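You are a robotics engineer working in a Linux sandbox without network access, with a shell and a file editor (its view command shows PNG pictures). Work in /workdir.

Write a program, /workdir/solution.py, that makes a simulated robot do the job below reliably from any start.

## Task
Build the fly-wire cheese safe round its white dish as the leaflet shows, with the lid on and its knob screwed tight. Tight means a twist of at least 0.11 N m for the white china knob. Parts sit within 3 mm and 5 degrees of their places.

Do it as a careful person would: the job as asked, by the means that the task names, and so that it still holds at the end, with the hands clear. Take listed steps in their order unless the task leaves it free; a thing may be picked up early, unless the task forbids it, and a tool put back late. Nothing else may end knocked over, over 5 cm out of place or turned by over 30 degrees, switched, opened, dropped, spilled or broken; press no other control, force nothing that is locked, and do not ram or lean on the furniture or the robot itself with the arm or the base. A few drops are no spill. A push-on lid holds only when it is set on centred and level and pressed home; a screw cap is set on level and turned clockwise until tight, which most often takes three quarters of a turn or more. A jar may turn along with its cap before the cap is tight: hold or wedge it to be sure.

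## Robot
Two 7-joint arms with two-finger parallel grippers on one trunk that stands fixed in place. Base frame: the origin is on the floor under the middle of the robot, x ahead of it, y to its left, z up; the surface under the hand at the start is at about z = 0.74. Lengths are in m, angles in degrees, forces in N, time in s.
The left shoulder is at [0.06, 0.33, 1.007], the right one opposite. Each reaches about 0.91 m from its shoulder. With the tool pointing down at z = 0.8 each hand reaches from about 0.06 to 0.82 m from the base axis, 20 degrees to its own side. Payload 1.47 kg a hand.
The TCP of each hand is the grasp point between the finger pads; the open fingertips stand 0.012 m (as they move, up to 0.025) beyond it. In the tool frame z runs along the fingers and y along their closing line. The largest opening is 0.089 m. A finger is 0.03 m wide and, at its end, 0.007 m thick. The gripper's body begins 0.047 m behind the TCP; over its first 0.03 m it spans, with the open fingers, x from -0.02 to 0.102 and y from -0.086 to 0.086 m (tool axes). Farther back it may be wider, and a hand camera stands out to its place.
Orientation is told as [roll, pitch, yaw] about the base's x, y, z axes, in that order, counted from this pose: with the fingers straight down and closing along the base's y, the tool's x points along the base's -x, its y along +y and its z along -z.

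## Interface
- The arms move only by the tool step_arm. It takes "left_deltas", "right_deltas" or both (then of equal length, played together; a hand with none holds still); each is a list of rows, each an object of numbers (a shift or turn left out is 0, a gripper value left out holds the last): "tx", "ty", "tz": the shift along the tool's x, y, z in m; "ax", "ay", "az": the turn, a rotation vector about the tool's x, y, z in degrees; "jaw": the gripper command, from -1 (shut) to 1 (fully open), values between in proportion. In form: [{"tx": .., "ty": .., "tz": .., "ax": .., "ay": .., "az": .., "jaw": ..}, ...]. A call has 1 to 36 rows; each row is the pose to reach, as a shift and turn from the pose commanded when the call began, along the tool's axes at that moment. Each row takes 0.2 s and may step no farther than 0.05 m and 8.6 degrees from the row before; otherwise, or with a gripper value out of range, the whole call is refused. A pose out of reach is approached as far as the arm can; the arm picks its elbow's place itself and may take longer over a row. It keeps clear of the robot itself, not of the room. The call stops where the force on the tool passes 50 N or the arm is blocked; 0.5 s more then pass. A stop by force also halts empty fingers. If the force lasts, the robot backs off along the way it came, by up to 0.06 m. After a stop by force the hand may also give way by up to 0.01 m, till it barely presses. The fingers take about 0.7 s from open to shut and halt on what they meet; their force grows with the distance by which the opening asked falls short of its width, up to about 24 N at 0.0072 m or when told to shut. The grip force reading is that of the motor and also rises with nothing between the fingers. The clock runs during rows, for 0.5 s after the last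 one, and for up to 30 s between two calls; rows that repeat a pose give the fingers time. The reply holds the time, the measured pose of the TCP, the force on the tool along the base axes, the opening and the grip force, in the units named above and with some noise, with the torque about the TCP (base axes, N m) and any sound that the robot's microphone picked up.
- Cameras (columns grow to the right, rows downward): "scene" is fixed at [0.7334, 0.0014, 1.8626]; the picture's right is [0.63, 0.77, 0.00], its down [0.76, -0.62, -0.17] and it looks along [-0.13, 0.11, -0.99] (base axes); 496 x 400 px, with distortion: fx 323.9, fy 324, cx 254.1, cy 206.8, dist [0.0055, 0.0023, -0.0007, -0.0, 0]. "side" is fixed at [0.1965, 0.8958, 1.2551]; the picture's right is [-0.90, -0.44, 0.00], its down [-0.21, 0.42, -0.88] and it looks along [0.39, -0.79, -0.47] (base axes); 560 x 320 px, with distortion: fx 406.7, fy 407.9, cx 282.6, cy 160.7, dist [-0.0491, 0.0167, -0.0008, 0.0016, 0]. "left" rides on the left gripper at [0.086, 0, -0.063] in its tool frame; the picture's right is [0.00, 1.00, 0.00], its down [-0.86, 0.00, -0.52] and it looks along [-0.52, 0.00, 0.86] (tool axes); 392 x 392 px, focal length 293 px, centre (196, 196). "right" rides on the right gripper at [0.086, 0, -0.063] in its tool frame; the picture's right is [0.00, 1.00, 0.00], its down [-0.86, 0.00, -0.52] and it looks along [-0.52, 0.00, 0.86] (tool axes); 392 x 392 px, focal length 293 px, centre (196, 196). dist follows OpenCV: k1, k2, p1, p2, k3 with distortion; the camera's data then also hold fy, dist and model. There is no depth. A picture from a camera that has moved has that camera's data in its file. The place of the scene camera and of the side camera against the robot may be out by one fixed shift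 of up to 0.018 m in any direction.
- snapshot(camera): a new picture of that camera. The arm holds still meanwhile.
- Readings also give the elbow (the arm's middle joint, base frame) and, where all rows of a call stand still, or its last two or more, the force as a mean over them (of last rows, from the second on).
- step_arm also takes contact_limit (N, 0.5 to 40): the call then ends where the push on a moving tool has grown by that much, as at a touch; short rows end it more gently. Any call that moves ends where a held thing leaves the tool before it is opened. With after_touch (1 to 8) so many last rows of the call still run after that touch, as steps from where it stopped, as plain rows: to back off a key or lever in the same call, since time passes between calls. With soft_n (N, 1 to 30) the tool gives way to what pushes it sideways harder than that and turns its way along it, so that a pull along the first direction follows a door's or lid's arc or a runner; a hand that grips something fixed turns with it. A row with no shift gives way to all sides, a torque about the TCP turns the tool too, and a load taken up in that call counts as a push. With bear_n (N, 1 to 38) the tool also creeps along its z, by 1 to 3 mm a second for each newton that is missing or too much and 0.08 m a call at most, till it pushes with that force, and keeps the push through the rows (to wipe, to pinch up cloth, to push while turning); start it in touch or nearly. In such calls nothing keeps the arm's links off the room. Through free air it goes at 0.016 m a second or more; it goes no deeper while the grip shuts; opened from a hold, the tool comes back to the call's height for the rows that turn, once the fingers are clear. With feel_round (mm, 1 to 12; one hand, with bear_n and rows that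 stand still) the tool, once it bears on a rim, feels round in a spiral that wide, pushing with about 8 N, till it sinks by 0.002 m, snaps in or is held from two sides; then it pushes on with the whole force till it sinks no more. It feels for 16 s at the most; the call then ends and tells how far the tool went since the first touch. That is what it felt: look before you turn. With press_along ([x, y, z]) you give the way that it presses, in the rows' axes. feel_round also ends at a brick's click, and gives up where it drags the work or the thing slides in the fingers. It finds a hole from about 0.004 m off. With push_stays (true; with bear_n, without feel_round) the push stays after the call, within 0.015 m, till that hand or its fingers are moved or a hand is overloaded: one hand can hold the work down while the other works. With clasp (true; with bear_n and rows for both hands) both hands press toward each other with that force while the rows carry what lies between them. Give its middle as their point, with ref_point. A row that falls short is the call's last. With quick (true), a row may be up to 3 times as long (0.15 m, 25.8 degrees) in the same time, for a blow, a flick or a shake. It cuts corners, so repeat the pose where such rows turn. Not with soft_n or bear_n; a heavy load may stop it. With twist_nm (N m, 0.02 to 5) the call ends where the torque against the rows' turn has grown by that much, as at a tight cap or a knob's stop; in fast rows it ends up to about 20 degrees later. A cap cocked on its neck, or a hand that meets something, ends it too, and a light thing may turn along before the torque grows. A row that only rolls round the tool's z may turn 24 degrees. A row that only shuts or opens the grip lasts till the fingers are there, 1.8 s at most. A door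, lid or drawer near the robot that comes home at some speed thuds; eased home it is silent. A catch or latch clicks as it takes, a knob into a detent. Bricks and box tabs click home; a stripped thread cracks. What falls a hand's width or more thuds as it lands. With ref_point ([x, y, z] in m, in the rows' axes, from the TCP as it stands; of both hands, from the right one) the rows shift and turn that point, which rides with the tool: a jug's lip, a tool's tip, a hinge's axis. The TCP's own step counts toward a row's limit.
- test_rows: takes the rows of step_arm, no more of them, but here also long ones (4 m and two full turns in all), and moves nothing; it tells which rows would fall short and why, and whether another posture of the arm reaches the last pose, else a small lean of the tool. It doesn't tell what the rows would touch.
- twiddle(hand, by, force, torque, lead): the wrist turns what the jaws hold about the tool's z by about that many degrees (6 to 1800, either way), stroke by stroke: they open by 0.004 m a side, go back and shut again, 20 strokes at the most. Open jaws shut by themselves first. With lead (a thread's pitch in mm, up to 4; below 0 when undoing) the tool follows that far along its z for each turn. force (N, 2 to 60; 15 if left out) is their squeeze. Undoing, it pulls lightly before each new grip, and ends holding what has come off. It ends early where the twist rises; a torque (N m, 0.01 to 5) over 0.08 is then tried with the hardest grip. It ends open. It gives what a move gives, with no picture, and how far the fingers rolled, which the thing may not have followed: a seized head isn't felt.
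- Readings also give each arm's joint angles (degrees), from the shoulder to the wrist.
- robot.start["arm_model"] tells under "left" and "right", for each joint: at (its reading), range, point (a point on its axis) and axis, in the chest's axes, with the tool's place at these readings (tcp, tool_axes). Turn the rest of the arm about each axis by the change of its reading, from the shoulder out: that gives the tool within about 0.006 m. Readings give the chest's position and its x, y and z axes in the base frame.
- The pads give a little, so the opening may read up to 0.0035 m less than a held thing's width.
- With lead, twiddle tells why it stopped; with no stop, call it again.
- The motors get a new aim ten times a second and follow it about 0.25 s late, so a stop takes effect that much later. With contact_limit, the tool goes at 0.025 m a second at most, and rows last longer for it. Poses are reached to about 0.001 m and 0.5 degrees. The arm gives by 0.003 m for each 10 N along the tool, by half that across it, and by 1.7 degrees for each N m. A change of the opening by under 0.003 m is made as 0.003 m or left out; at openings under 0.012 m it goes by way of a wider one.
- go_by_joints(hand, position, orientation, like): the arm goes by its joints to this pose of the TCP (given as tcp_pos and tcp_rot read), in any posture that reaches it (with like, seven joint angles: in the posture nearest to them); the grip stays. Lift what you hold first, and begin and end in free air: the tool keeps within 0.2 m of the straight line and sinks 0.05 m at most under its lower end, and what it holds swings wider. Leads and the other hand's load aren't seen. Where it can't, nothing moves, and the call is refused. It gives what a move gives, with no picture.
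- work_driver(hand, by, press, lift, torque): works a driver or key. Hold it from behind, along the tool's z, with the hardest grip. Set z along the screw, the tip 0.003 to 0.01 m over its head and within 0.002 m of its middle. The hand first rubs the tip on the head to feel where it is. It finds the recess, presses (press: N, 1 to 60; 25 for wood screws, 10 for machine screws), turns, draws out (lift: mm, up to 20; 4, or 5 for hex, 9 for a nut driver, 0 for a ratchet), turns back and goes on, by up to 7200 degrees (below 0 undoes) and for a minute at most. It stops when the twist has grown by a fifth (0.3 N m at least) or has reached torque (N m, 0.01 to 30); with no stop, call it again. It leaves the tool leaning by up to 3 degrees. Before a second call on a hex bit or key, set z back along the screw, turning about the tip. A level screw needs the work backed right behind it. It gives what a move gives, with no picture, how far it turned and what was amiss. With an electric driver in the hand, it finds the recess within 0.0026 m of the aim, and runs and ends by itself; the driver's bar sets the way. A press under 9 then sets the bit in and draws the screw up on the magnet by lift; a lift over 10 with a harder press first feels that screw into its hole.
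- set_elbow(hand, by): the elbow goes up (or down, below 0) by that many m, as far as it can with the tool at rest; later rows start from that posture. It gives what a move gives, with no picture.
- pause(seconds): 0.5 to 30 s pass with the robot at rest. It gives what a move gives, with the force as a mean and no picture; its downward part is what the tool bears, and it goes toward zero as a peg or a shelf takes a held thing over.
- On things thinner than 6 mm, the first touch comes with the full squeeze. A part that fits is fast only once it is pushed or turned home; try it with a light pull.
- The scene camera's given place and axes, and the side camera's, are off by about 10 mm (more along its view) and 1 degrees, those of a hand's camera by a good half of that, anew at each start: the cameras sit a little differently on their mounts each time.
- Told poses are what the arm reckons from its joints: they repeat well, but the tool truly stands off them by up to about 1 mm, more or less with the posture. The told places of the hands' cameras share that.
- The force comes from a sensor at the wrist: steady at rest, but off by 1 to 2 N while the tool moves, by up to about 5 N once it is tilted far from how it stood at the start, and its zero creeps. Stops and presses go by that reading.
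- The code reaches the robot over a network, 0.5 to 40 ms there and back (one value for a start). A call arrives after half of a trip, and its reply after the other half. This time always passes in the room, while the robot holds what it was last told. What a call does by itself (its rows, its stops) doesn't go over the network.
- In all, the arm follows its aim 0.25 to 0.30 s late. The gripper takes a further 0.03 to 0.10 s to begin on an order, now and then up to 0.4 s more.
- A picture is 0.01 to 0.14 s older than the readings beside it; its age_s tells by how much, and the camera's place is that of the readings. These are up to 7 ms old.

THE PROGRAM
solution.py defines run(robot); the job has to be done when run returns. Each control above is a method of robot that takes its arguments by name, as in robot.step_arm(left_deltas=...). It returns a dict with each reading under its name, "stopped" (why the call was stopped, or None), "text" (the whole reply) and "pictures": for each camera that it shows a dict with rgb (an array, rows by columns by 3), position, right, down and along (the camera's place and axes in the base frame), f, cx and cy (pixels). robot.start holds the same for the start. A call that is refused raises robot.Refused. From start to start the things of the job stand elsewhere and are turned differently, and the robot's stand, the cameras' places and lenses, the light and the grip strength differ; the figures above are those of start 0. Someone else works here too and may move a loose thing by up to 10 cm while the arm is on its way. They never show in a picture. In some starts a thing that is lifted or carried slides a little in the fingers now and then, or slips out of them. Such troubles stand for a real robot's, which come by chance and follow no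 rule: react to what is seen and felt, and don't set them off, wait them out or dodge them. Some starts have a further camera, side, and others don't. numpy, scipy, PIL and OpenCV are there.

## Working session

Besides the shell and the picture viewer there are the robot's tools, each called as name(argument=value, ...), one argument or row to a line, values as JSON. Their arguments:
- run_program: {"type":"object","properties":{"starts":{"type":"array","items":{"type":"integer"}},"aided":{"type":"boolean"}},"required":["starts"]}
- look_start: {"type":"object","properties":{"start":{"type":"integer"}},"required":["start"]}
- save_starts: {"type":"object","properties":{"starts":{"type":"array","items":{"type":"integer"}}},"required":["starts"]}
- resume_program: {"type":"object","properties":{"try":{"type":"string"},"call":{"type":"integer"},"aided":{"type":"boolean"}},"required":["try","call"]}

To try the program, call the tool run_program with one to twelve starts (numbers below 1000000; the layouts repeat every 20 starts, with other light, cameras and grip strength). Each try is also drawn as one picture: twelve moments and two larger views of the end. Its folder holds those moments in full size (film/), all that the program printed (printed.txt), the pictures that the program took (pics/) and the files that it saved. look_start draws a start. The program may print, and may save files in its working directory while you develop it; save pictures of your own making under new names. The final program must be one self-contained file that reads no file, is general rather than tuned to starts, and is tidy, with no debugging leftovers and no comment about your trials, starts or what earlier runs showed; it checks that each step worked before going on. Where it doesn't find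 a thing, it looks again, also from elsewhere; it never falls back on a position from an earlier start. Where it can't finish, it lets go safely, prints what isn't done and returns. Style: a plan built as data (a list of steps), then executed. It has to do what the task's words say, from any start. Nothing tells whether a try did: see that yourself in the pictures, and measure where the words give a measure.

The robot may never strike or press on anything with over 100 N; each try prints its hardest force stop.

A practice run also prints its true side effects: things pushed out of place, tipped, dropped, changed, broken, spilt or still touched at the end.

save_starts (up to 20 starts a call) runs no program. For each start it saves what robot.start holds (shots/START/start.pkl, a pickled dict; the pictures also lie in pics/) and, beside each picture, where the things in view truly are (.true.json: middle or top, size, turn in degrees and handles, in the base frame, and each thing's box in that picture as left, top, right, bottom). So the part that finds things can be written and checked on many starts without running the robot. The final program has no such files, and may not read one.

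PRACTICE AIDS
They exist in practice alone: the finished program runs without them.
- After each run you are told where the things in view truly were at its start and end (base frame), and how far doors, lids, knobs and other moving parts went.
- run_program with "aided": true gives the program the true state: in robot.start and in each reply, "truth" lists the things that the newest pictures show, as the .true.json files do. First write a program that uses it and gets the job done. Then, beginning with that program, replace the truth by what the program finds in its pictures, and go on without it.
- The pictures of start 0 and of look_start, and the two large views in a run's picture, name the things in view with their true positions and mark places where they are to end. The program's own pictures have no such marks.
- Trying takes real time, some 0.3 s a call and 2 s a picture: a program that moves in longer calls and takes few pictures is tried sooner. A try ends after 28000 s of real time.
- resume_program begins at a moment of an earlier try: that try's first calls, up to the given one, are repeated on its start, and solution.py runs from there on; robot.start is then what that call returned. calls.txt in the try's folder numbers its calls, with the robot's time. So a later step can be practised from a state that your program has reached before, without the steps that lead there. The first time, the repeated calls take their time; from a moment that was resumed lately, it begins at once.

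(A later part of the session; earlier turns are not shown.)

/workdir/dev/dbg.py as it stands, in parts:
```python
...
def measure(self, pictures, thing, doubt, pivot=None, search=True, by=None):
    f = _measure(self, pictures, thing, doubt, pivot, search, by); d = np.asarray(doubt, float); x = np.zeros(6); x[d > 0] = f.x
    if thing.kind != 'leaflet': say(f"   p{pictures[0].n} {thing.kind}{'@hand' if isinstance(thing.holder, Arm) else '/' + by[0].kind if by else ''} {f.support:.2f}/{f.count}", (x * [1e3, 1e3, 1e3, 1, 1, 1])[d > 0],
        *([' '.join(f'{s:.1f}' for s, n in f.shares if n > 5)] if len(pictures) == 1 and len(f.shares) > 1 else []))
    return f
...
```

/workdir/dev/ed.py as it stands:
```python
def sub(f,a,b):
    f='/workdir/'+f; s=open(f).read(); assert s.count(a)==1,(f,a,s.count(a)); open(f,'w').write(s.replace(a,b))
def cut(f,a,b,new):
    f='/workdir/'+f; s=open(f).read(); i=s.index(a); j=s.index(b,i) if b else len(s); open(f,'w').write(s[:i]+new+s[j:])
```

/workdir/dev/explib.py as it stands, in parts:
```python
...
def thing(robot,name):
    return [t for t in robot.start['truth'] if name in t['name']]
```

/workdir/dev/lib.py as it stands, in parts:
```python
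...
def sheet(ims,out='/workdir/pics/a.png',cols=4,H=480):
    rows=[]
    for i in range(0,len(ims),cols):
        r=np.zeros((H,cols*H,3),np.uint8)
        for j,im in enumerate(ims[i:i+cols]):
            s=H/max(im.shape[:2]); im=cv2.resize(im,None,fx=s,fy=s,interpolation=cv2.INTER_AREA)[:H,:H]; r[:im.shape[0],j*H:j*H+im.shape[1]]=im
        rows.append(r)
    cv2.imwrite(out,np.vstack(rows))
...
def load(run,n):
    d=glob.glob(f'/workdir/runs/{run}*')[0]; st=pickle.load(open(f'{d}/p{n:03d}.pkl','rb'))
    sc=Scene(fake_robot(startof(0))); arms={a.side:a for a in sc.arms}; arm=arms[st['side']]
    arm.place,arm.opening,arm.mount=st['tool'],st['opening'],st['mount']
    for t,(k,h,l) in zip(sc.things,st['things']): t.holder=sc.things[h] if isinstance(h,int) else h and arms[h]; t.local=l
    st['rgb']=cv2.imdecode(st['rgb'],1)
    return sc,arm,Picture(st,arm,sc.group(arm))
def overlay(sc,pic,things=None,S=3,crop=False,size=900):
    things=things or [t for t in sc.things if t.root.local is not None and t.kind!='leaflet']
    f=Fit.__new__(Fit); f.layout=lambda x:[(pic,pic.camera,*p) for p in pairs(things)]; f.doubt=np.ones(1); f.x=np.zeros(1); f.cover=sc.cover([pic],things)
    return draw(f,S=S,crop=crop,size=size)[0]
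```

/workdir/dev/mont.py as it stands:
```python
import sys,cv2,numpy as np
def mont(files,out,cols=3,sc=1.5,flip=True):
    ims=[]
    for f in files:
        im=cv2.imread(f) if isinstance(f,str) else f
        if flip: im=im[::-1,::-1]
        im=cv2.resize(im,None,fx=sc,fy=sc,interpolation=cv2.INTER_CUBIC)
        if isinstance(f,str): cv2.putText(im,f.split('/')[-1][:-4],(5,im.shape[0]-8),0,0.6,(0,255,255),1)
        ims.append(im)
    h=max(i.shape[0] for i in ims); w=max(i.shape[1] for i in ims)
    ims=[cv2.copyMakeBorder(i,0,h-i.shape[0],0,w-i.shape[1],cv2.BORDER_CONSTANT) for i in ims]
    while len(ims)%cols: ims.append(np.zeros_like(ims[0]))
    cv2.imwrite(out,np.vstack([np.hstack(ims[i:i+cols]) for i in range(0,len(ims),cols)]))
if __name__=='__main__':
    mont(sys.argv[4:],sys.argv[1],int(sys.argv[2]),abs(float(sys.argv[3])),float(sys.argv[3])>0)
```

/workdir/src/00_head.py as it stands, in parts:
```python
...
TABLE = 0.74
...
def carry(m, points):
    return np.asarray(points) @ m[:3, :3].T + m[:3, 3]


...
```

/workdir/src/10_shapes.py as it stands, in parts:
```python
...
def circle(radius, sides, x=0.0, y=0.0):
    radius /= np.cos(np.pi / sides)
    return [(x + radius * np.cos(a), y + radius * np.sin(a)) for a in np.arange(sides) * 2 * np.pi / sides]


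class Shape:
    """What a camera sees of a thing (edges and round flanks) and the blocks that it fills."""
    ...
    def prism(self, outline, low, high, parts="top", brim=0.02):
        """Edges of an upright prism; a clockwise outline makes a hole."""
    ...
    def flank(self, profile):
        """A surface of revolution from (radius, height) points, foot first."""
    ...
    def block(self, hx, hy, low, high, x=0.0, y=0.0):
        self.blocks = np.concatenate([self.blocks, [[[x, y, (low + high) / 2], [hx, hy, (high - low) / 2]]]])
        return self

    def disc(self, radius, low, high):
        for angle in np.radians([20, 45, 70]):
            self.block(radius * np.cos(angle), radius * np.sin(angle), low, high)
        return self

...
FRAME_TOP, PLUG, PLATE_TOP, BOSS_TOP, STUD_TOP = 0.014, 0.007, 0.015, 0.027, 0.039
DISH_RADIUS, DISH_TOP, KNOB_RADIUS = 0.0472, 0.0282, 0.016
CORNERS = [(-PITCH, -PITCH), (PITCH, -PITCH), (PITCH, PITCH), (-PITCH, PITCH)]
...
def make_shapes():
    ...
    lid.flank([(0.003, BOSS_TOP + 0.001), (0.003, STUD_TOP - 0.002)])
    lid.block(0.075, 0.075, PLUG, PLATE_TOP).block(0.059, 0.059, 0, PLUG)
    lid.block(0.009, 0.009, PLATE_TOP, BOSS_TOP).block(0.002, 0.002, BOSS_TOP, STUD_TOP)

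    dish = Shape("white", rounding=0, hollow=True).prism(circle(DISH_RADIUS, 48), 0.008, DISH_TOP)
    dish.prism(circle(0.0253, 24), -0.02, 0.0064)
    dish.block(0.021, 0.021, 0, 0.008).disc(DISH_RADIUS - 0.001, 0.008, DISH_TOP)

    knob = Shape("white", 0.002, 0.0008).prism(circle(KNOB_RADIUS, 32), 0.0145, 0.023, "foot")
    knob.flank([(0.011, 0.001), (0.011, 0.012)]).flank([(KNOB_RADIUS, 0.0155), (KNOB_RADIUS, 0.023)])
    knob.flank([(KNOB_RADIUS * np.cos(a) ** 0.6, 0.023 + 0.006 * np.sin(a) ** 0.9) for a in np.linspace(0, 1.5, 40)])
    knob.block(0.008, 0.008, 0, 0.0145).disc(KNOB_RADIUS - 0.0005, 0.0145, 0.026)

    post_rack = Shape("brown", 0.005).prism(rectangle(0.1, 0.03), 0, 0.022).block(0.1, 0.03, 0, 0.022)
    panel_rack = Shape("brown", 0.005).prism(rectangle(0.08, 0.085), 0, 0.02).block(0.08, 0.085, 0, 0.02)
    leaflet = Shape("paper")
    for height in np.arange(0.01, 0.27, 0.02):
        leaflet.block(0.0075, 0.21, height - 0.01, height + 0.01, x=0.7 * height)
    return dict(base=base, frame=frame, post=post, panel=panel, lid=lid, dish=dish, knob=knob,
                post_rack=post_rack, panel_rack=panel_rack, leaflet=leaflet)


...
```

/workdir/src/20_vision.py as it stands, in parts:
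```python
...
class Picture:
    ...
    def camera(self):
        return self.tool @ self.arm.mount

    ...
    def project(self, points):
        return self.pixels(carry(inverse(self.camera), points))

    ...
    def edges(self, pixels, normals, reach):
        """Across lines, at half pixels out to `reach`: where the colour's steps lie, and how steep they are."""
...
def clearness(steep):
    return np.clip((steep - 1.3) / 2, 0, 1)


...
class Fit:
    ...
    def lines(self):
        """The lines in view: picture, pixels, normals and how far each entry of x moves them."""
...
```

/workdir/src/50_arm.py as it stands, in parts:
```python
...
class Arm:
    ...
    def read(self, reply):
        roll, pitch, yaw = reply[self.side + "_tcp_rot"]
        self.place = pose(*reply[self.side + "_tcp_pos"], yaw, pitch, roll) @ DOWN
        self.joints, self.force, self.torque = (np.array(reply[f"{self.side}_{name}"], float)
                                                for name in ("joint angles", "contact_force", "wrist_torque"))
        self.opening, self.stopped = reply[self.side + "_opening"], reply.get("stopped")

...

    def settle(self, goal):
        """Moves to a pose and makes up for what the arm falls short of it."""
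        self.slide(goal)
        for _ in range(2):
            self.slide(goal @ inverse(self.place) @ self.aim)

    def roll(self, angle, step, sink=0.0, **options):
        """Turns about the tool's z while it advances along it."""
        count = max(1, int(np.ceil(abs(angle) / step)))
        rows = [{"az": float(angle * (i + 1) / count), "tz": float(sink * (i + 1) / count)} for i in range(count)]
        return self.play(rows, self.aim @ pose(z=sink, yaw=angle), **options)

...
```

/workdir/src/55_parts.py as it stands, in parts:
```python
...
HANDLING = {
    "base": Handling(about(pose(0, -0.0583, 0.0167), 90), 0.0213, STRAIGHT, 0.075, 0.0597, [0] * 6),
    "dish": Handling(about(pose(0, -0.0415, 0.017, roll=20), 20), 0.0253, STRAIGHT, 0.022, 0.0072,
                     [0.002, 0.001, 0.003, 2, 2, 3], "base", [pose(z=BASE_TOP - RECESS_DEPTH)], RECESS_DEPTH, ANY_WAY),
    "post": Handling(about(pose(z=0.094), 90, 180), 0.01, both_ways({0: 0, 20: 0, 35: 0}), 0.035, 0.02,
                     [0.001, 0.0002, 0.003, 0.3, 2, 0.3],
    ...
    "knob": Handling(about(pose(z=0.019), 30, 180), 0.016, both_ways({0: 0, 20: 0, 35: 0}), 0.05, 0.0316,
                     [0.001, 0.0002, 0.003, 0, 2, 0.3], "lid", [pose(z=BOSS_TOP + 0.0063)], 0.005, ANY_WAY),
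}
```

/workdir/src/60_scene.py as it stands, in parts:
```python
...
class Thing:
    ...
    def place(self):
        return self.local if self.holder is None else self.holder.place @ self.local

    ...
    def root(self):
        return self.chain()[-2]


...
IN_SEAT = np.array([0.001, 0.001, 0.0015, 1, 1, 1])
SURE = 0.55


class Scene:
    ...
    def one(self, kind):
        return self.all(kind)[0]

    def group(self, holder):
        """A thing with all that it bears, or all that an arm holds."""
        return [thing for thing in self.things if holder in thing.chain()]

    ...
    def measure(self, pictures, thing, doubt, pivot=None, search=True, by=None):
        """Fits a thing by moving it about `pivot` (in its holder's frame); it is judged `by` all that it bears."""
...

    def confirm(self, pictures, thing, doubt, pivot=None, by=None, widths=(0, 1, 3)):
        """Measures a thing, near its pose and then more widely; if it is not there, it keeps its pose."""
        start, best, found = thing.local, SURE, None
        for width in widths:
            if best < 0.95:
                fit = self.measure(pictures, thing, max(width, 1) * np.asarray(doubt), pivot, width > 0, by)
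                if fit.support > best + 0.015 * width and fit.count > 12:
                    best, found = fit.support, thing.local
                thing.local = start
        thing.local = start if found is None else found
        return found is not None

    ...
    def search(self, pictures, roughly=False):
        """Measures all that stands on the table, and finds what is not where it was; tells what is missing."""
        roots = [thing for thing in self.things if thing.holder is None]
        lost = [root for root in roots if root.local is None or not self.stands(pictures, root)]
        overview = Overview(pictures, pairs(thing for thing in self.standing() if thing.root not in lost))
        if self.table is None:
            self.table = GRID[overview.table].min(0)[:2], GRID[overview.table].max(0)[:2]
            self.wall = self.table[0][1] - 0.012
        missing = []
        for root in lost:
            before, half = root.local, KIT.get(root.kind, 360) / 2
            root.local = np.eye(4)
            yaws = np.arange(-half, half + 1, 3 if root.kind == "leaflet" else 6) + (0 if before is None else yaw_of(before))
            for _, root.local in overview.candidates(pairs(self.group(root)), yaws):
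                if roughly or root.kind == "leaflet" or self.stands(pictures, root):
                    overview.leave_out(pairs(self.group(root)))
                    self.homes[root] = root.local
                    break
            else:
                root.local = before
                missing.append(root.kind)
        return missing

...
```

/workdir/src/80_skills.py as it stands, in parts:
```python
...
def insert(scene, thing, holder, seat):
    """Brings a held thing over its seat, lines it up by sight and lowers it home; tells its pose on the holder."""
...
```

```bash
cd /workdir/dev && cat > t12.py <<'EOF'
from lib import *
import re
data=[]
for d in sorted(glob.glob('/workdir/runs/01[789]*')):
    run=d.split('/')[-1]; log=open(d+'/log.txt').read()
    for n in sorted({int(m) for m in re.findall(r' p(\d+) knob(?:@hand)? 0\.[3-9]',log)}):
        sc,arm,pic=load(run,n); k=sc.one('knob')
        if k.local is None: continue
        if np.linalg.norm(pic.camera[:3,3]-k.place[:3,3])<0.26 and (abs(k.place[2,3]-TABLE)<.001 or (k.holder is sc.one('lid'))): data.append((run,n,sc,pic,k))
if __name__=='__main__':
    print([(r,n,'T' if k.holder is None else 'H' if isinstance(k.holder,Arm) else 'L') for r,n,_,_,k in data])
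    ims=[]
    for r,n,sc,pic,k in data[::max(1,len(data)//12)][:12]:
        c=pic.project(carry(k.place,[[0,0,0.015]]))[0]; d=np.linalg.norm(pic.camera[:3,3]-k.place[:3,3]); h=int(0.028*293/d)
        x,y=int(c[0]),int(c[1]); im=pic.rgb[max(0,y-h):y+h,max(0,x-h):x+h,::-1]
        ims.append(cv2.resize(im,(380,380),interpolation=cv2.INTER_CUBIC))
    sheet(ims,cols=4,H=380)
EOF
python3 t12.py
```

```text
[('017_start21', 65, 'T'), ('017_start21', 70, 'L'), ('017_start21', 72, 'L'), ('017_start23', 63, 'T'), ('017_start23', 66, 'L'), ('017_start23', 68, 'L'), ('018_start40', 57, 'T'), ('018_start45', 66, 'T'), ('018_start45', 67, 'T'), ('018_start45', 72, 'L'), ('018_start45', 74, 'L'), ('018_start46', 55, 'T'), ('018_start46', 92, 'L'), ('018_start46', 94, 'L'), ('018_start53', 68, 'T'), ('018_start53', 73, 'L'), ('018_start53', 75, 'L'), ('019_start40', 71, 'T'), ('019_start40', 72, 'H'), ('019_start40', 83, 'L'), ('019_start40', 84, 'L'), ('019_start44', 66, 'T'), ('019_start44', 67, 'H'), ('019_start44', 70, 'L'), ('019_start44', 72, 'L'), ('019_start52', 69, 'T'), ('019_start52', 70, 'H'), ('019_start52', 73, 'L'), ('019_start52', 75, 'L')]
```

View /workdir/pics/a.png

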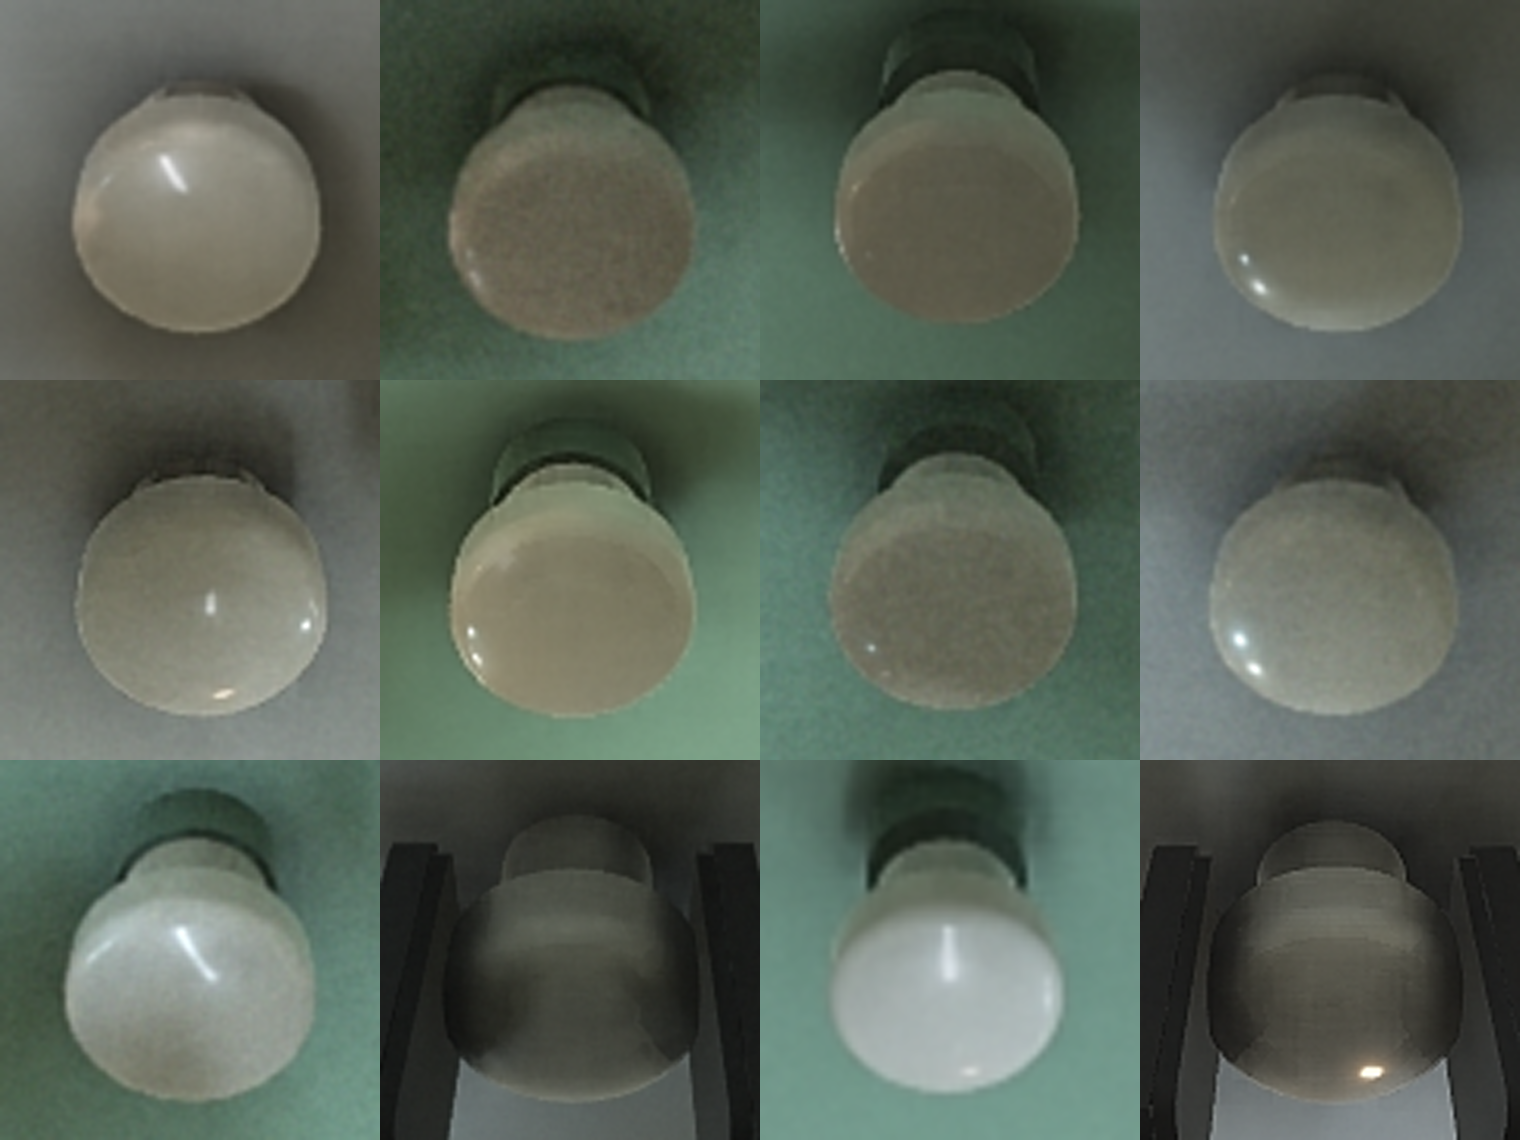

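```bash
cd /workdir/dev && cat > t13.py <<'EOF'
from t12 import *
from scipy.optimize import minimize
use=[d for d in data if abs(d[4].place[2,3]-TABLE)<.001 or (d[4].local[2,3]<.0285 and d[0]!='019_start40')]
print([(d[0],d[1]) for d in use])
def shape(p):
    R,zc,ht,pt,qt,hb,pb,qb,rn=p; R,zc,ht,hb,rn=[v/1e3 for v in (R,zc,ht,hb,rn)]
    s=Shape('white',0.002,0.0005).prism(circle(rn,24),0,0.0145,'foot').flank([(rn,0.001),(rn,0.012)])
    a=np.linspace(0,1.4,20)
    s.flank([(R*np.cos(t)**pb,zc-hb*np.sin(t)**qb) for t in a[::-1]]+[(R*np.cos(t)**pt,zc+ht*np.sin(t)**qt) for t in a[1:]])
    return s.block(0.008,0.008,0,0.0145).disc(0.014,0.017,0.025)
def dense(s):
    return s
def score(p,show=False):
    s=shape(p); tot=0; ims=[]
    for r,n,sc,pic,k in use:
        k.shape=s; start=k.local
        f=sc.measure([pic],k,[.001,.001,0,0,0,0],search=False)
        (_,px,nr,_),=list(f.lines()); off,st=pic.edges(px,nr,2.5); at=np.arange(len(px)),(np.sqrt(st)*np.exp(-(off/3)**2)).argmax(1)
        mm=np.linalg.norm(pic.camera[:3,3]-k.place[:3,3])/293*1e3
        e=np.where(clearness(st[at])>0.3,np.minimum(np.abs(off[at])*mm,0.6)**2,0.36); tot+=e.mean()
        if show: print(r,n,f'{f.support:.2f}',f.count,f.x*1e3,e.mean()); ims.append(overlay(sc,pic,[k],S=8,crop=True))
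        k.local=start
    if show: sheet(ims[::max(1,len(ims)//12)][:12],cols=4,H=380)
    return tot/len(use)
if __name__=='__main__':
    p=np.array([16,21,8,.6,.7,8,.5,.6,11]); sc_=np.array([.3,1,1,.15,.15,1,.15,.15,.3])
    r=minimize(lambda x:score(p+x*sc_),np.zeros(9),method='Powell',options=dict(maxfev=700,xtol=.05,ftol=.002))
    print(r.fun,p+r.x*sc_); score(p+r.x*sc_,True)
EOF
time python3 t13.py
```

```text
[('017_start21', 65), ('017_start21', 72), ('017_start23', 63), ('017_start23', 68), ('018_start40', 57), ('018_start45', 66), ('018_start45', 67), ('018_start45', 74), ('018_start46', 55), ('018_start46', 94), ('018_start53', 68), ('018_start53', 75), ('019_start40', 71), ('019_start40', 72), ('019_start44', 66), ('019_start44', 67), ('019_start44', 72), ('019_start52', 69), ('019_start52', 70), ('019_start52', 75)]
0.09975062345317656 [16.2574 20.3824  8.382   0.5969  0.7    10.618   0.65    0.6573 10.8146]
017_start21 65 0.81 39 [ 0.2299 -0.5105] 0.06945627971359859
017_start21 72 0.86 44 [-1.7576  0.0199] 0.07252540043453325
017_start23 63 0.67 50 [0.7444 0.0845] 0.11422137945466418
017_start23 68 0.79 42 [ 0.0816 -0.2001] 0.09490945954135162
018_start40 57 0.76 50 [ 0.0055 -0.6003] 0.088317458099722
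018_start45 66 0.77 62 [0.2054 0.6331] 0.10373354849689326
018_start45 67 0.67 50 [0.7895 0.7681] 0.12036805078322219
018_start45 74 0.80 44 [1.4921 0.2227] 0.0883166146369863
018_start46 55 0.74 45 [0.2455 0.0586] 0.08293668842228237
018_start46 94 0.73 46 [-1.3238 -0.0393] 0.1317319673415781
018_start53 68 0.64 50 [-0.6988 -0.1572] 0.14617306916464556
018_start53 75 0.83 47 [-0.8484  0.7931] 0.07469554685191224
019_start40 71 0.69 50 [ 0.6192 -0.5715] 0.10993016330379879
019_start40 72 0.73 48 [-0.4495  0.042 ] 0.09218861184011184
019_start44 66 0.72 50 [ 0.1008 -0.628 ] 0.0968421269013319
019_start44 67 0.72 47 [-0.047   0.3644] 0.11507456711315865
019_start44 72 0.97 39 [ 0.438  -0.0565] 0.030188624046655715
019_start52 69 0.64 50 [ 0.135  -0.3479] 0.14167216883808287
019_start52 70 0.61 49 [-0.2375  0.2252] 0.129345999221535
019_start52 75 0.80 44 [ 0.0659 -1.289 ] 0.09238474485746705
real	1m45.053s
user	1m44.916s
sys	0m0.314s
```

View /workdir/pics/a.png

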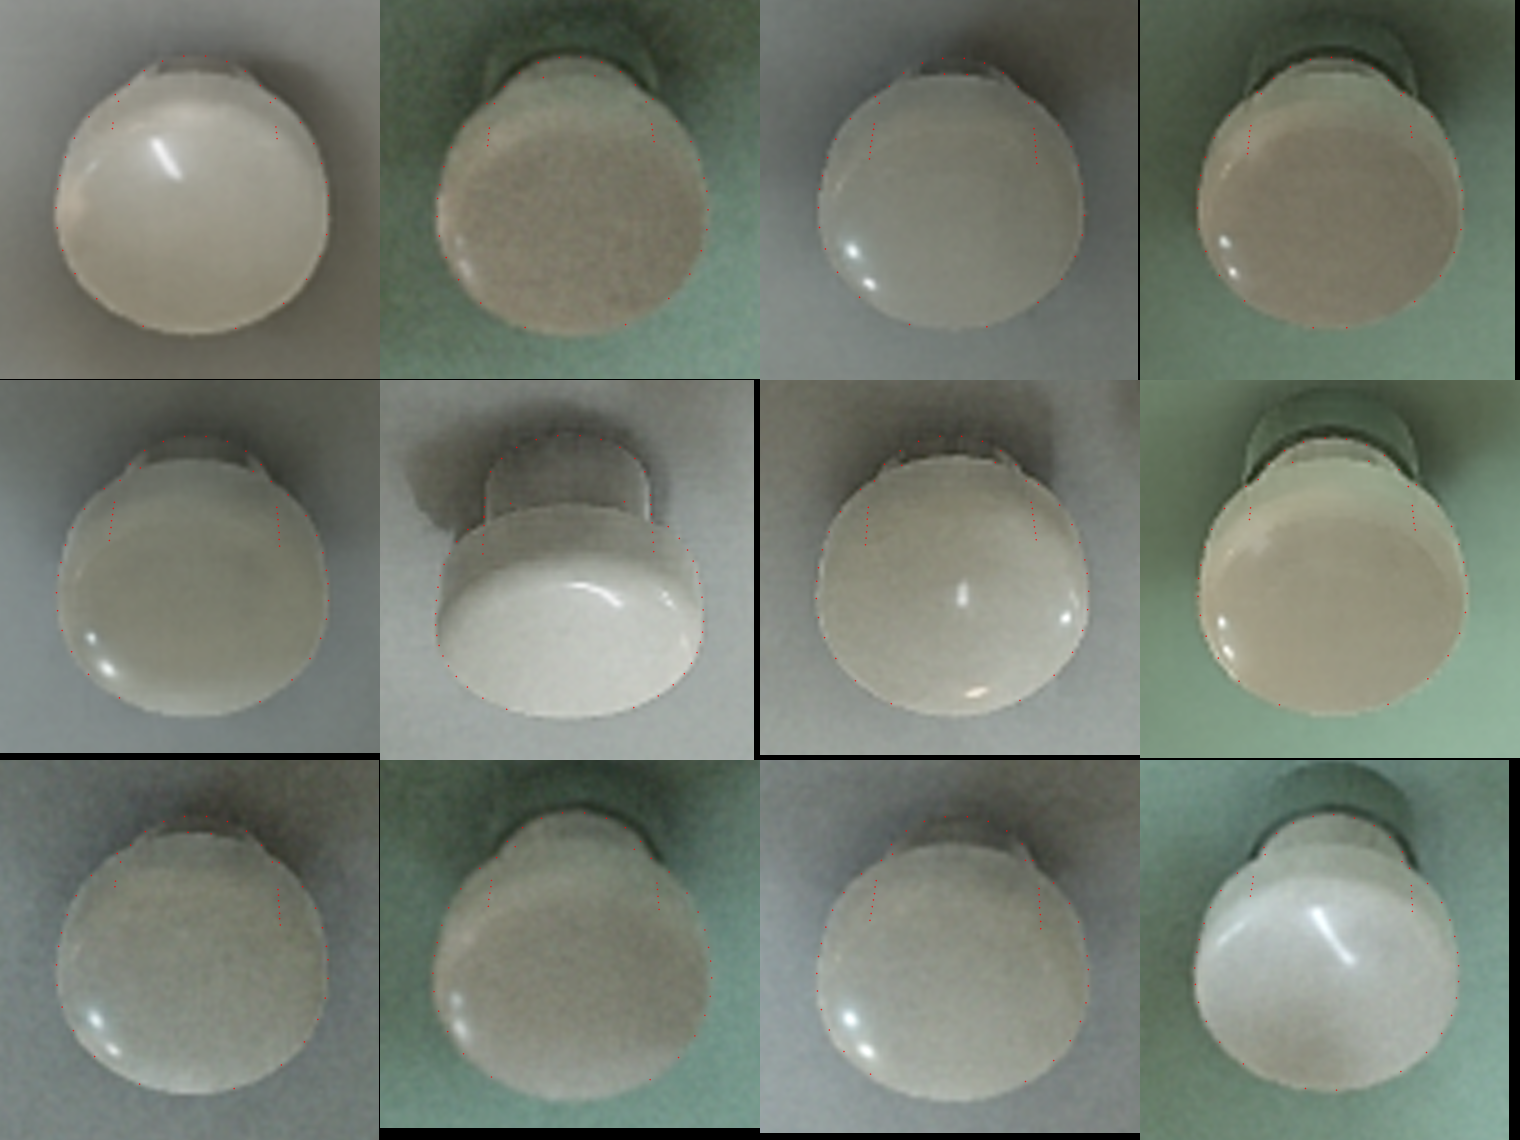

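```bash
cd /workdir/dev && cat > t14.py <<'EOF'
import t13
from t13 import *
def shape(p):
    r1,z1,R,zc,ht,pt,qt,rn=p; r1,z1,R,zc,ht,rn=[v/1e3 for v in (r1,z1,R,zc,ht,rn)]
    s=Shape('white',0.002,0.0005).prism(circle(rn,32),0,0.0145,'foot').flank([(rn,0.001),(rn,0.012)])
    s.prism(circle(r1,40),z1,zc,'foot')
    a=np.linspace(0,1.5,40)
    s.flank([(r1,z1+.001)]+[(R*np.cos(t)**pt,zc+ht*np.sin(t)**qt) for t in a])
    return s.block(0.008,0.008,0,0.0145).disc(0.0155,0.0145,0.025)
t13.shape=shape
p=np.array([15,14.5,16,22,7,.6,.9,11]); sc_=np.array([.3,1,.3,1,1,.15,.15,.3])
r=minimize(lambda x:score(p+x*sc_),np.zeros(8),method='Powell',options=dict(maxfev=700,xtol=.05,ftol=.002))
print(r.fun,p+r.x*sc_); score(p+r.x*sc_,True)
EOF
time python3 t14.py
```

```text
[('017_start21', 65), ('017_start21', 72), ('017_start23', 63), ('017_start23', 68), ('018_start40', 57), ('018_start45', 66), ('018_start45', 67), ('018_start45', 74), ('018_start46', 55), ('018_start46', 94), ('018_start53', 68), ('018_start53', 75), ('019_start40', 71), ('019_start40', 72), ('019_start44', 66), ('019_start44', 67), ('019_start44', 72), ('019_start52', 69), ('019_start52', 70), ('019_start52', 75)]
0.04778715979802771 [16.0146 15.7033 16.286  21.3621  7.9916  0.6807  0.9186 10.8598]
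017_start21 65 0.90 54 [ 0.2201 -0.5156] 0.04226906629634252
017_start21 72 0.91 60 [-1.8403  0.0028] 0.05861871833930494
017_start23 63 0.89 54 [0.7899 0.0998] 0.052561788408046754
017_start23 68 0.86 57 [ 0.0497 -0.223 ] 0.06575729891563174
018_start40 57 0.96 58 [-0.0359 -0.6085] 0.0386160396888007
018_start45 66 0.94 85 [0.318  0.7856] 0.037253227893356104
018_start45 67 0.92 57 [0.7963 0.7826] 0.04037059694392455
018_start45 74 0.95 60 [1.5534 0.2274] 0.04825897168676948
018_start46 55 0.91 55 [0.1892 0.0451] 0.044033406655536005
018_start46 94 0.83 65 [-1.4185 -0.1015] 0.07856008186376033
018_start53 68 0.89 60 [-0.9931 -0.2073] 0.06328364975151053
018_start53 75 0.98 60 [-0.9772  0.8971] 0.02713082903302492
019_start40 71 0.92 57 [ 0.6004 -0.566 ] 0.04477809286144518
019_start40 72 0.91 62 [-0.5572  0.072 ] 0.02926372099006665
019_start44 66 0.95 54 [ 0.095  -0.6129] 0.02506324504020953
019_start44 67 0.89 58 [-0.1239  0.4766] 0.05191006125111972
019_start44 72 0.93 54 [0.5244 0.0148] 0.0407390603624303
019_start52 69 0.89 57 [ 0.1148 -0.3505] 0.056354872808063845
019_start52 70 0.77 61 [-0.3015  0.0494] 0.05837935116023867
019_start52 75 0.90 60 [ 0.0722 -1.2845] 0.05254111601097174
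real	2m6.191s
user	2m5.015s
sys	0m0.345s
```

View /workdir/pics/a.png

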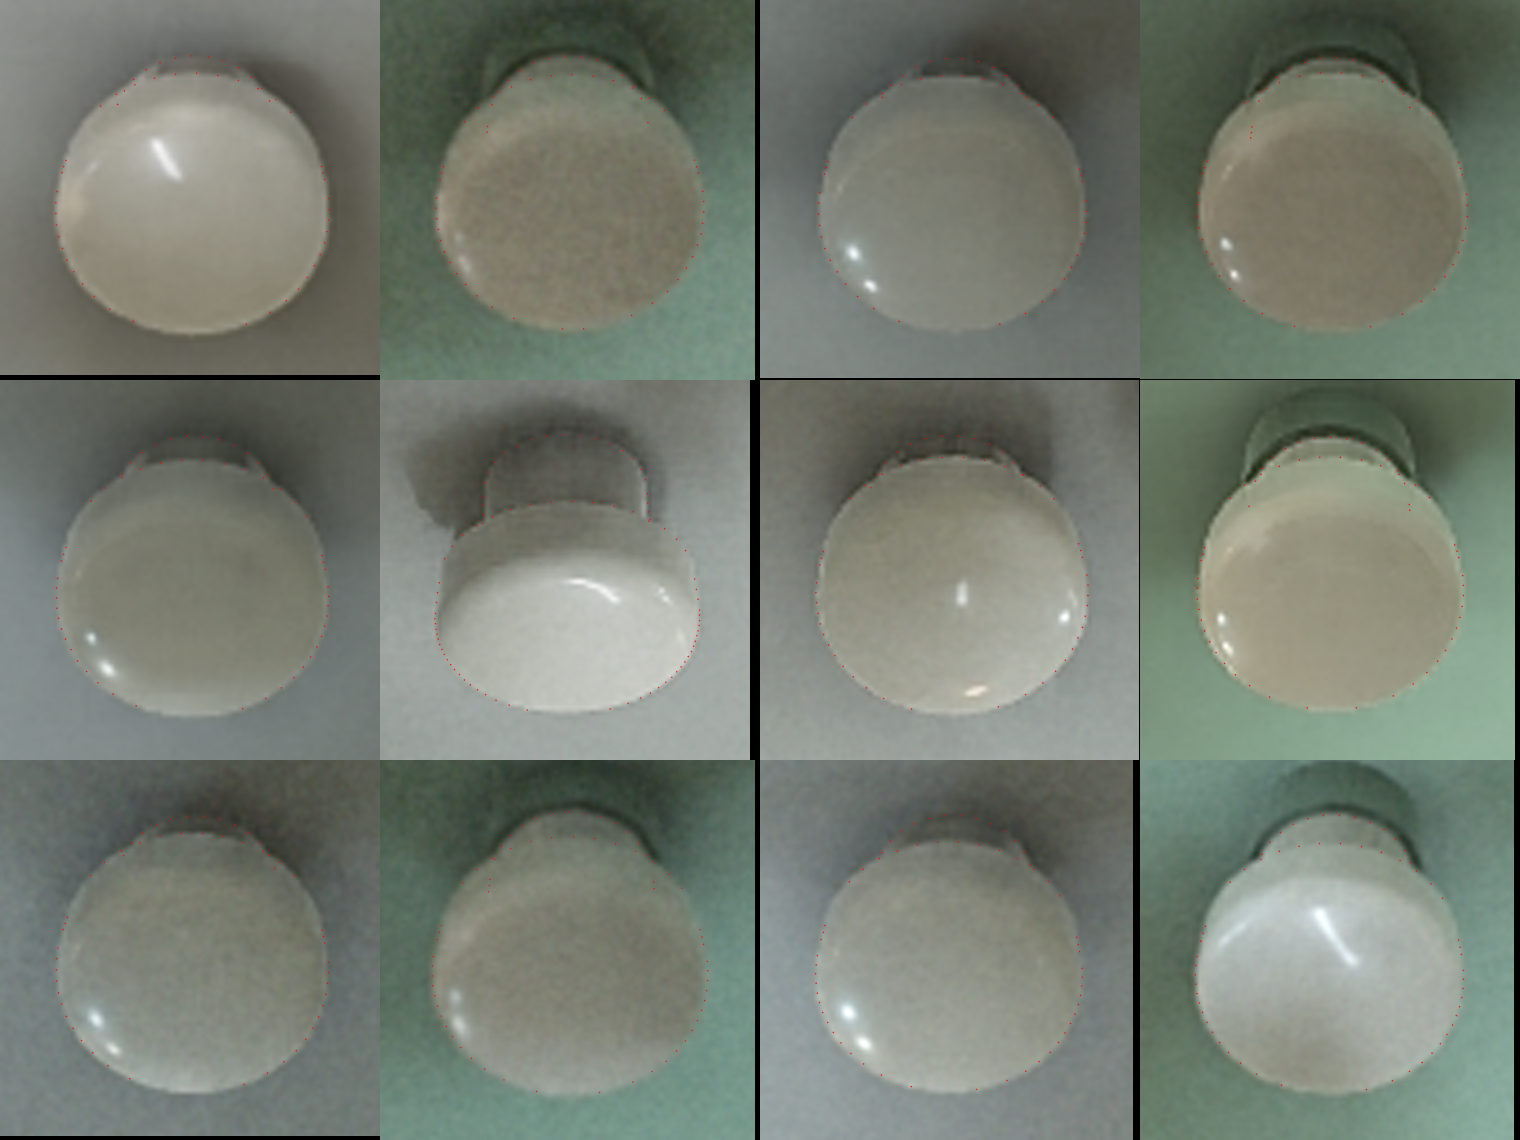

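```bash
cd /workdir/dev && cat slips.py && python3 slips.py 019 2>&1 | head -60; grep -h -i "sound\|heard" ../runs/01[789]*/log.txt | cut -c1-160 | head -20; grep -c "" ../runs/019*/log.txt
```

```text
from lib import *
import re
# per hold: pose in hand at successive pictures, relative to the grip's nominal pose (about the pinch)
for d in sorted(glob.glob(f'/workdir/runs/{sys.argv[1]}*')):
    out=[];ref={}
    for f in sorted(glob.glob(d+'/p*.pkl')):
        st=pickle.load(open(f,'rb'))
        for i,(k,h,l) in enumerate(st['things']):
            if isinstance(h,str):
                r=ref.setdefault(i,[l,l,f[-7:-4]]); P=pose(z=HANDLING[k].depth)
                D=inverse(P)@l@inverse(r[1])@P; r[1]=l
                v=np.r_[D[:3,3]*1e3,Rotation.from_matrix(D[:3,:3]).as_rotvec(degrees=True)]
                if np.abs(v[:3]).max()>2.2 or np.abs(v[4:5]).max()>2: out.append(f"p{int(f[-7:-4])-1}{k}[{' '.join('%.0f'%x for x in v)}]")
            else: ref.pop(i,None)
    print(d[-2:],*out[:12])
40 p27post[-0 0 3 -0 -1 0] p45panel[0 0 -2 -0 0 0] p62frame[0 0 6 -3 -0 0]
42 p67panel[-0 0 -4 -0 -2 0]
44 p68knob[0 0 -0 0 7 -0]
47
50 p48panel[0 -0 3 -0 1 0]
52 p71knob[-0 -0 0 -0 7 0]
494    stop r None [570.6   8.2 946.7] F [-0.2  0.1  0. ] heard: thud
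526    stop r stopped (right hand): the held thing left the tool; the commanded pose [ 469.4 -398.1 1211.5] F [ 2.7  4.  -2.5] heard: thud
../runs/019_start40/log.txt:565
../runs/019_start42/log.txt:391
../runs/019_start44/log.txt:461
../runs/019_start47/log.txt:562
../runs/019_start50/log.txt:439
../runs/019_start52/log.txt:490
```

```bash
cd /workdir/runs && grep -n -i "heard" 01[789]*/log.txt | cut -c1-60; sed -n '/== set the top frame/,$p' 019_start50/log.txt | cut -c1-150 | grep -v "_rack" | head -70; grep -n -B12 -A6 "heard" 019_start40/log.txt | cut -c1-160
```

```text
018_start40/log.txt:317:494    stop r None [570.6   8.2 946.
019_start50/log.txt:405:526    stop r stopped (right hand): 
473 == set the top frame on the pegs
482    p59 frame 0.97/156 [-0.5  0.  -0.1]
486   take frame right tilt 0 w=24.9 at [ 484.2 -331. ] q=[  1.  24.  -1. 122.   0.  34.  87.]
487    p60 frame@hand 0.89/75 [ 0.2  0.1 -0.1 -1. ]
487    p60 frame@hand 0.91/75 [ 0.2  0.1 -0.1 -1. ]
487    p60 frame@hand 0.91/76 [ 0.2  0.2 -0.1 -1.4]
498    p61 base 0.59/163 [-0.7 -0.5  0.2] 1.0 0.3 0.6 0.9 0.4
498    p61 base 0.59/163 [-0.7 -0.4  0.2] 1.0 0.3 0.6 0.9 0.4
498    p61 base 0.60/163 [-0.7 -0.4  0.2] 1.0 0.3 0.6 0.9 0.4
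498    p61 frame@hand 0.93/75 [-0.1 -0.4  0.1  0.2  0.7]
498    p61 frame@hand 0.93/75 [-0.1 -0.4  0.1  0.2  0.8]
498    p61 frame@hand 0.95/75 [-0.2 -0.7  0.1  0.2  1.6]
498    p61 base/post 0.62/33 [-0.1 -0.1] 0.6
498    p61 base/post 0.62/33 [-0.1 -0.1] 0.6
502    p62 base 0.50/148 [0.8 0.7 0.2] 0.9 0.5 0.6 0.6 0.2
502    p62 base 0.50/148 [0.8 0.6 0.2] 0.9 0.5 0.6 0.7 0.2
502    p62 base 0.50/148 [0.8 0.6 0.2] 0.9 0.5 0.6 0.7 0.2
502   insert RAISED Trouble('the base is not where it was')
526    stop r stopped (right hand): the held thing left the tool; the commanded pose [ 469.4 -398.1 1211.5] F [ 2.7  4.  -2.5] heard: thud
526   survey RAISED Trouble('the right arm was stopped on its way')
529   survey RAISED Trouble('the frame has slipped out of the fingers')
559    p69 base 0.83/2590 [ 0.3  0.1 -0. ]
559    p69 base 0.83/2590 [ 0.3  0.1 -0. ]
559    p69 base 0.83/2590 [ 0.3  0.1 -0. ]
559    p69 frame 0.15/407 [-0.1 -0.6  0.3]
559    p69 frame 0.15/408 [-0.4 -0.4  0.6]
559    p69 frame 0.17/406 [  0.  -16.8   0.1]
559    p66 frame 0.00/0 [0. 0. 0.]
559    p66 frame 0.00/0 [0. 0. 0.]
559    p66 frame 0.00/0 [0. 0. 0.]
559    p69 lid 0.90/473 [-0.4 -0.5 -0.3]
559    p69 lid 0.90/473 [-0.4 -0.5 -0.3]
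559    p69 lid 0.90/473 [-0.4 -0.6 -0.3]
559    p69 knob 1.00/70 [-0.1 -0.7  0. ]
559    p69 frame 0.99/569 [ 0.7  0.  -0.3]
559   survey 
559 == set the top frame on the pegs
566    p72 frame 0.99/154 [ 0.1 -0.2  0.1]
571   take frame right tilt 0 w=24.9 at [ 450.1 -411.2] q=[ -7.  20.  -2. 129.   1.  31.  79.]
572    p73 frame@hand 0.93/75 [ 0.1  0.1 -0.1 -0.8]
572    p73 frame@hand 0.93/75 [ 0.1  0.1 -0.1 -0.8]
572    p73 frame@hand 0.92/76 [ 0.1  0.1 -0.1 -1.3]
580    p74 base 0.53/164 [0.3 0.4 0.1] 1.0 0.5 0.6 0.7 0.1
580    p74 base 0.54/164 [0.3 0.4 0.1] 1.0 0.6 0.6 0.7 0.1
580    p74 base 0.53/163 [0.3 0.3 0. ] 1.0 0.5 0.6 0.8 0.1
580   insert RAISED Trouble('the base is not where it was')
586    p75 frame@hand 0.66/84 [-0.   4.1 -0.1 -1.1  0.8]
586    p75 frame@hand 0.57/85 [ 0.1  2.6 -0.2 -2.2  0.3]
586    p75 frame@hand 0.72/91 [-0.2  4.  -0.   0.1  3.6]
590    stop r stopped in row 10 (right hand): the force on the tool changed by as mu [ 524.5 -410.9  771.8] F [-0.5 -0.4  0. ]
590   lower above 0.7 err [-0.3 -0.8  0.7  0.1  0.1 -0. ] F [-0.5 -0.4  0. ]
```

```bash
cd /workdir && rm -rf src_ctx5 && cp -r src src_ctx5 && cat dev/ed.py && cat > /tmp/e1.py <<'EOF'
import sys; sys.path.insert(0,'/workdir/dev')
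from ed import *
cut('src/10_shapes.py','    knob = Shape("white"','\n    post_rack =','''    knob = Shape("white", 0.002, 0.0005).prism(circle(0.0109, 32), 0, 0.0145, "foot")
    knob.prism(circle(0.016, 40), 0.0157, 0.0214, "foot").flank([(0.0109, 0.001), (0.0109, 0.012)])
    dome = [(0.0163 * np.cos(a) ** 0.68, 0.0214 + 0.008 * np.sin(a) ** 0.92) for a in np.linspace(0, 1.5, 40)]
    knob.flank([(0.016, 0.0167)] + dome).block(0.008, 0.008, 0, 0.0145).disc(0.0155, 0.0145, 0.025)
''')
sub('src/10_shapes.py','DISH_RADIUS, DISH_TOP, KNOB_RADIUS = 0.0472, 0.0282, 0.016','DISH_RADIUS, DISH_TOP = 0.0472, 0.0282')
cut('src/50_arm.py','    def settle(','    def roll(','')
sub('src/55_parts.py','[0.001, 0.0002, 0.003, 0, 2, 0.3], "lid"','[0.001, 0.0002, 0.003, 0, 2, 1.5], "lid"')
sub('src/60_scene.py','by=None, widths=(0, 1, 3)):','by=None, widths=(0, 1, 3), sure=0.55):')
sub('src/60_scene.py','start, best, found = thing.local, SURE, None','start, best, found = thing.local, sure, None')
sub('src/60_scene.py','SURE = 0.55\n','')
sub('src/60_scene.py','''                missing.append(root.kind)''','''                if any(thing.kind in HANDLING for thing in self.group(root)):
                    missing.append(root.kind)''')
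cut('dev/dbg.py','def settle(','_init =','')
EOF
python3 /tmp/e1.py; sed -n '/^def make_shapes/,/^SHAPES/p' src/10_shapes.py | tail -22; sed -n 28,48p src/50_arm.py
```

```text
def sub(f,a,b):
    f='/workdir/'+f; s=open(f).read(); assert s.count(a)==1,(f,a,s.count(a)); open(f,'w').write(s.replace(a,b))
def cut(f,a,b,new):
    f='/workdir/'+f; s=open(f).read(); i=s.index(a); j=s.index(b,i) if b else len(s); open(f,'w').write(s[:i]+new+s[j:])
    lid.block(0.075, 0.075, PLUG, PLATE_TOP).block(0.059, 0.059, 0, PLUG)
    lid.block(0.009, 0.009, PLATE_TOP, BOSS_TOP).block(0.002, 0.002, BOSS_TOP, STUD_TOP)

    dish = Shape("white", rounding=0, hollow=True).prism(circle(DISH_RADIUS, 48), 0.008, DISH_TOP)
    dish.prism(circle(0.0253, 24), -0.02, 0.0064)
    dish.block(0.021, 0.021, 0, 0.008).disc(DISH_RADIUS - 0.001, 0.008, DISH_TOP)

    knob = Shape("white", 0.002, 0.0005).prism(circle(0.0109, 32), 0, 0.0145, "foot")
    knob.prism(circle(0.016, 40), 0.0157, 0.0214, "foot").flank([(0.0109, 0.001), (0.0109, 0.012)])
    dome = [(0.0163 * np.cos(a) ** 0.68, 0.0214 + 0.008 * np.sin(a) ** 0.92) for a in np.linspace(0, 1.5, 40)]
    knob.flank([(0.016, 0.0167)] + dome).block(0.008, 0.008, 0, 0.0145).disc(0.0155, 0.0145, 0.025)

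    post_rack = Shape("brown", 0.005).prism(rectangle(0.1, 0.03), 0, 0.022).block(0.1, 0.03, 0, 0.022)
    panel_rack = Shape("brown", 0.005).prism(rectangle(0.08, 0.085), 0, 0.02).block(0.08, 0.085, 0, 0.02)
    leaflet = Shape("paper")
    for height in np.arange(0.01, 0.27, 0.02):
        leaflet.block(0.0075, 0.21, height - 0.01, height + 0.01, x=0.7 * height)
    return dict(base=base, frame=frame, post=post, panel=panel, lid=lid, dish=dish, knob=knob,
                post_rack=post_rack, panel_rack=panel_rack, leaflet=leaflet)


SHAPES = make_shapes()
        self.aim = goal if arrived else self.place
        return arrived

    def slide(self, goal, step=0.02, turn=6.0, **options):
        """Moves straight to a pose; tells whether it got there."""
        way = inverse(self.aim) @ goal
        twist = Rotation.from_matrix(way[:3, :3]).as_rotvec(degrees=True)
        count = int(np.clip(np.ceil(max(np.linalg.norm(way[:3, 3]) / step, np.linalg.norm(twist) / turn)), 1, 36))
        rows = [dict(zip(("tx", "ty", "tz", "ax", "ay", "az"), map(float, np.r_[way[:3, 3], twist] * (i + 1) / count)))
                for i in range(count)]
        return self.play(rows, goal, **options)

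    def roll(self, angle, step, sink=0.0, **options):
        """Turns about the tool's z while it advances along it."""
        count = max(1, int(np.ceil(abs(angle) / step)))
        rows = [{"az": float(angle * (i + 1) / count), "tz": float(sink * (i + 1) / count)} for i in range(count)]
        return self.play(rows, self.aim @ pose(z=sink, yaw=angle), **options)

    def bear(self, force, **options):
        """Presses straight down."""
        self.play([{}] * 8, self.aim, bear_n=force, press_along=(-self.aim[2, :3]).tolist(), **options)
```

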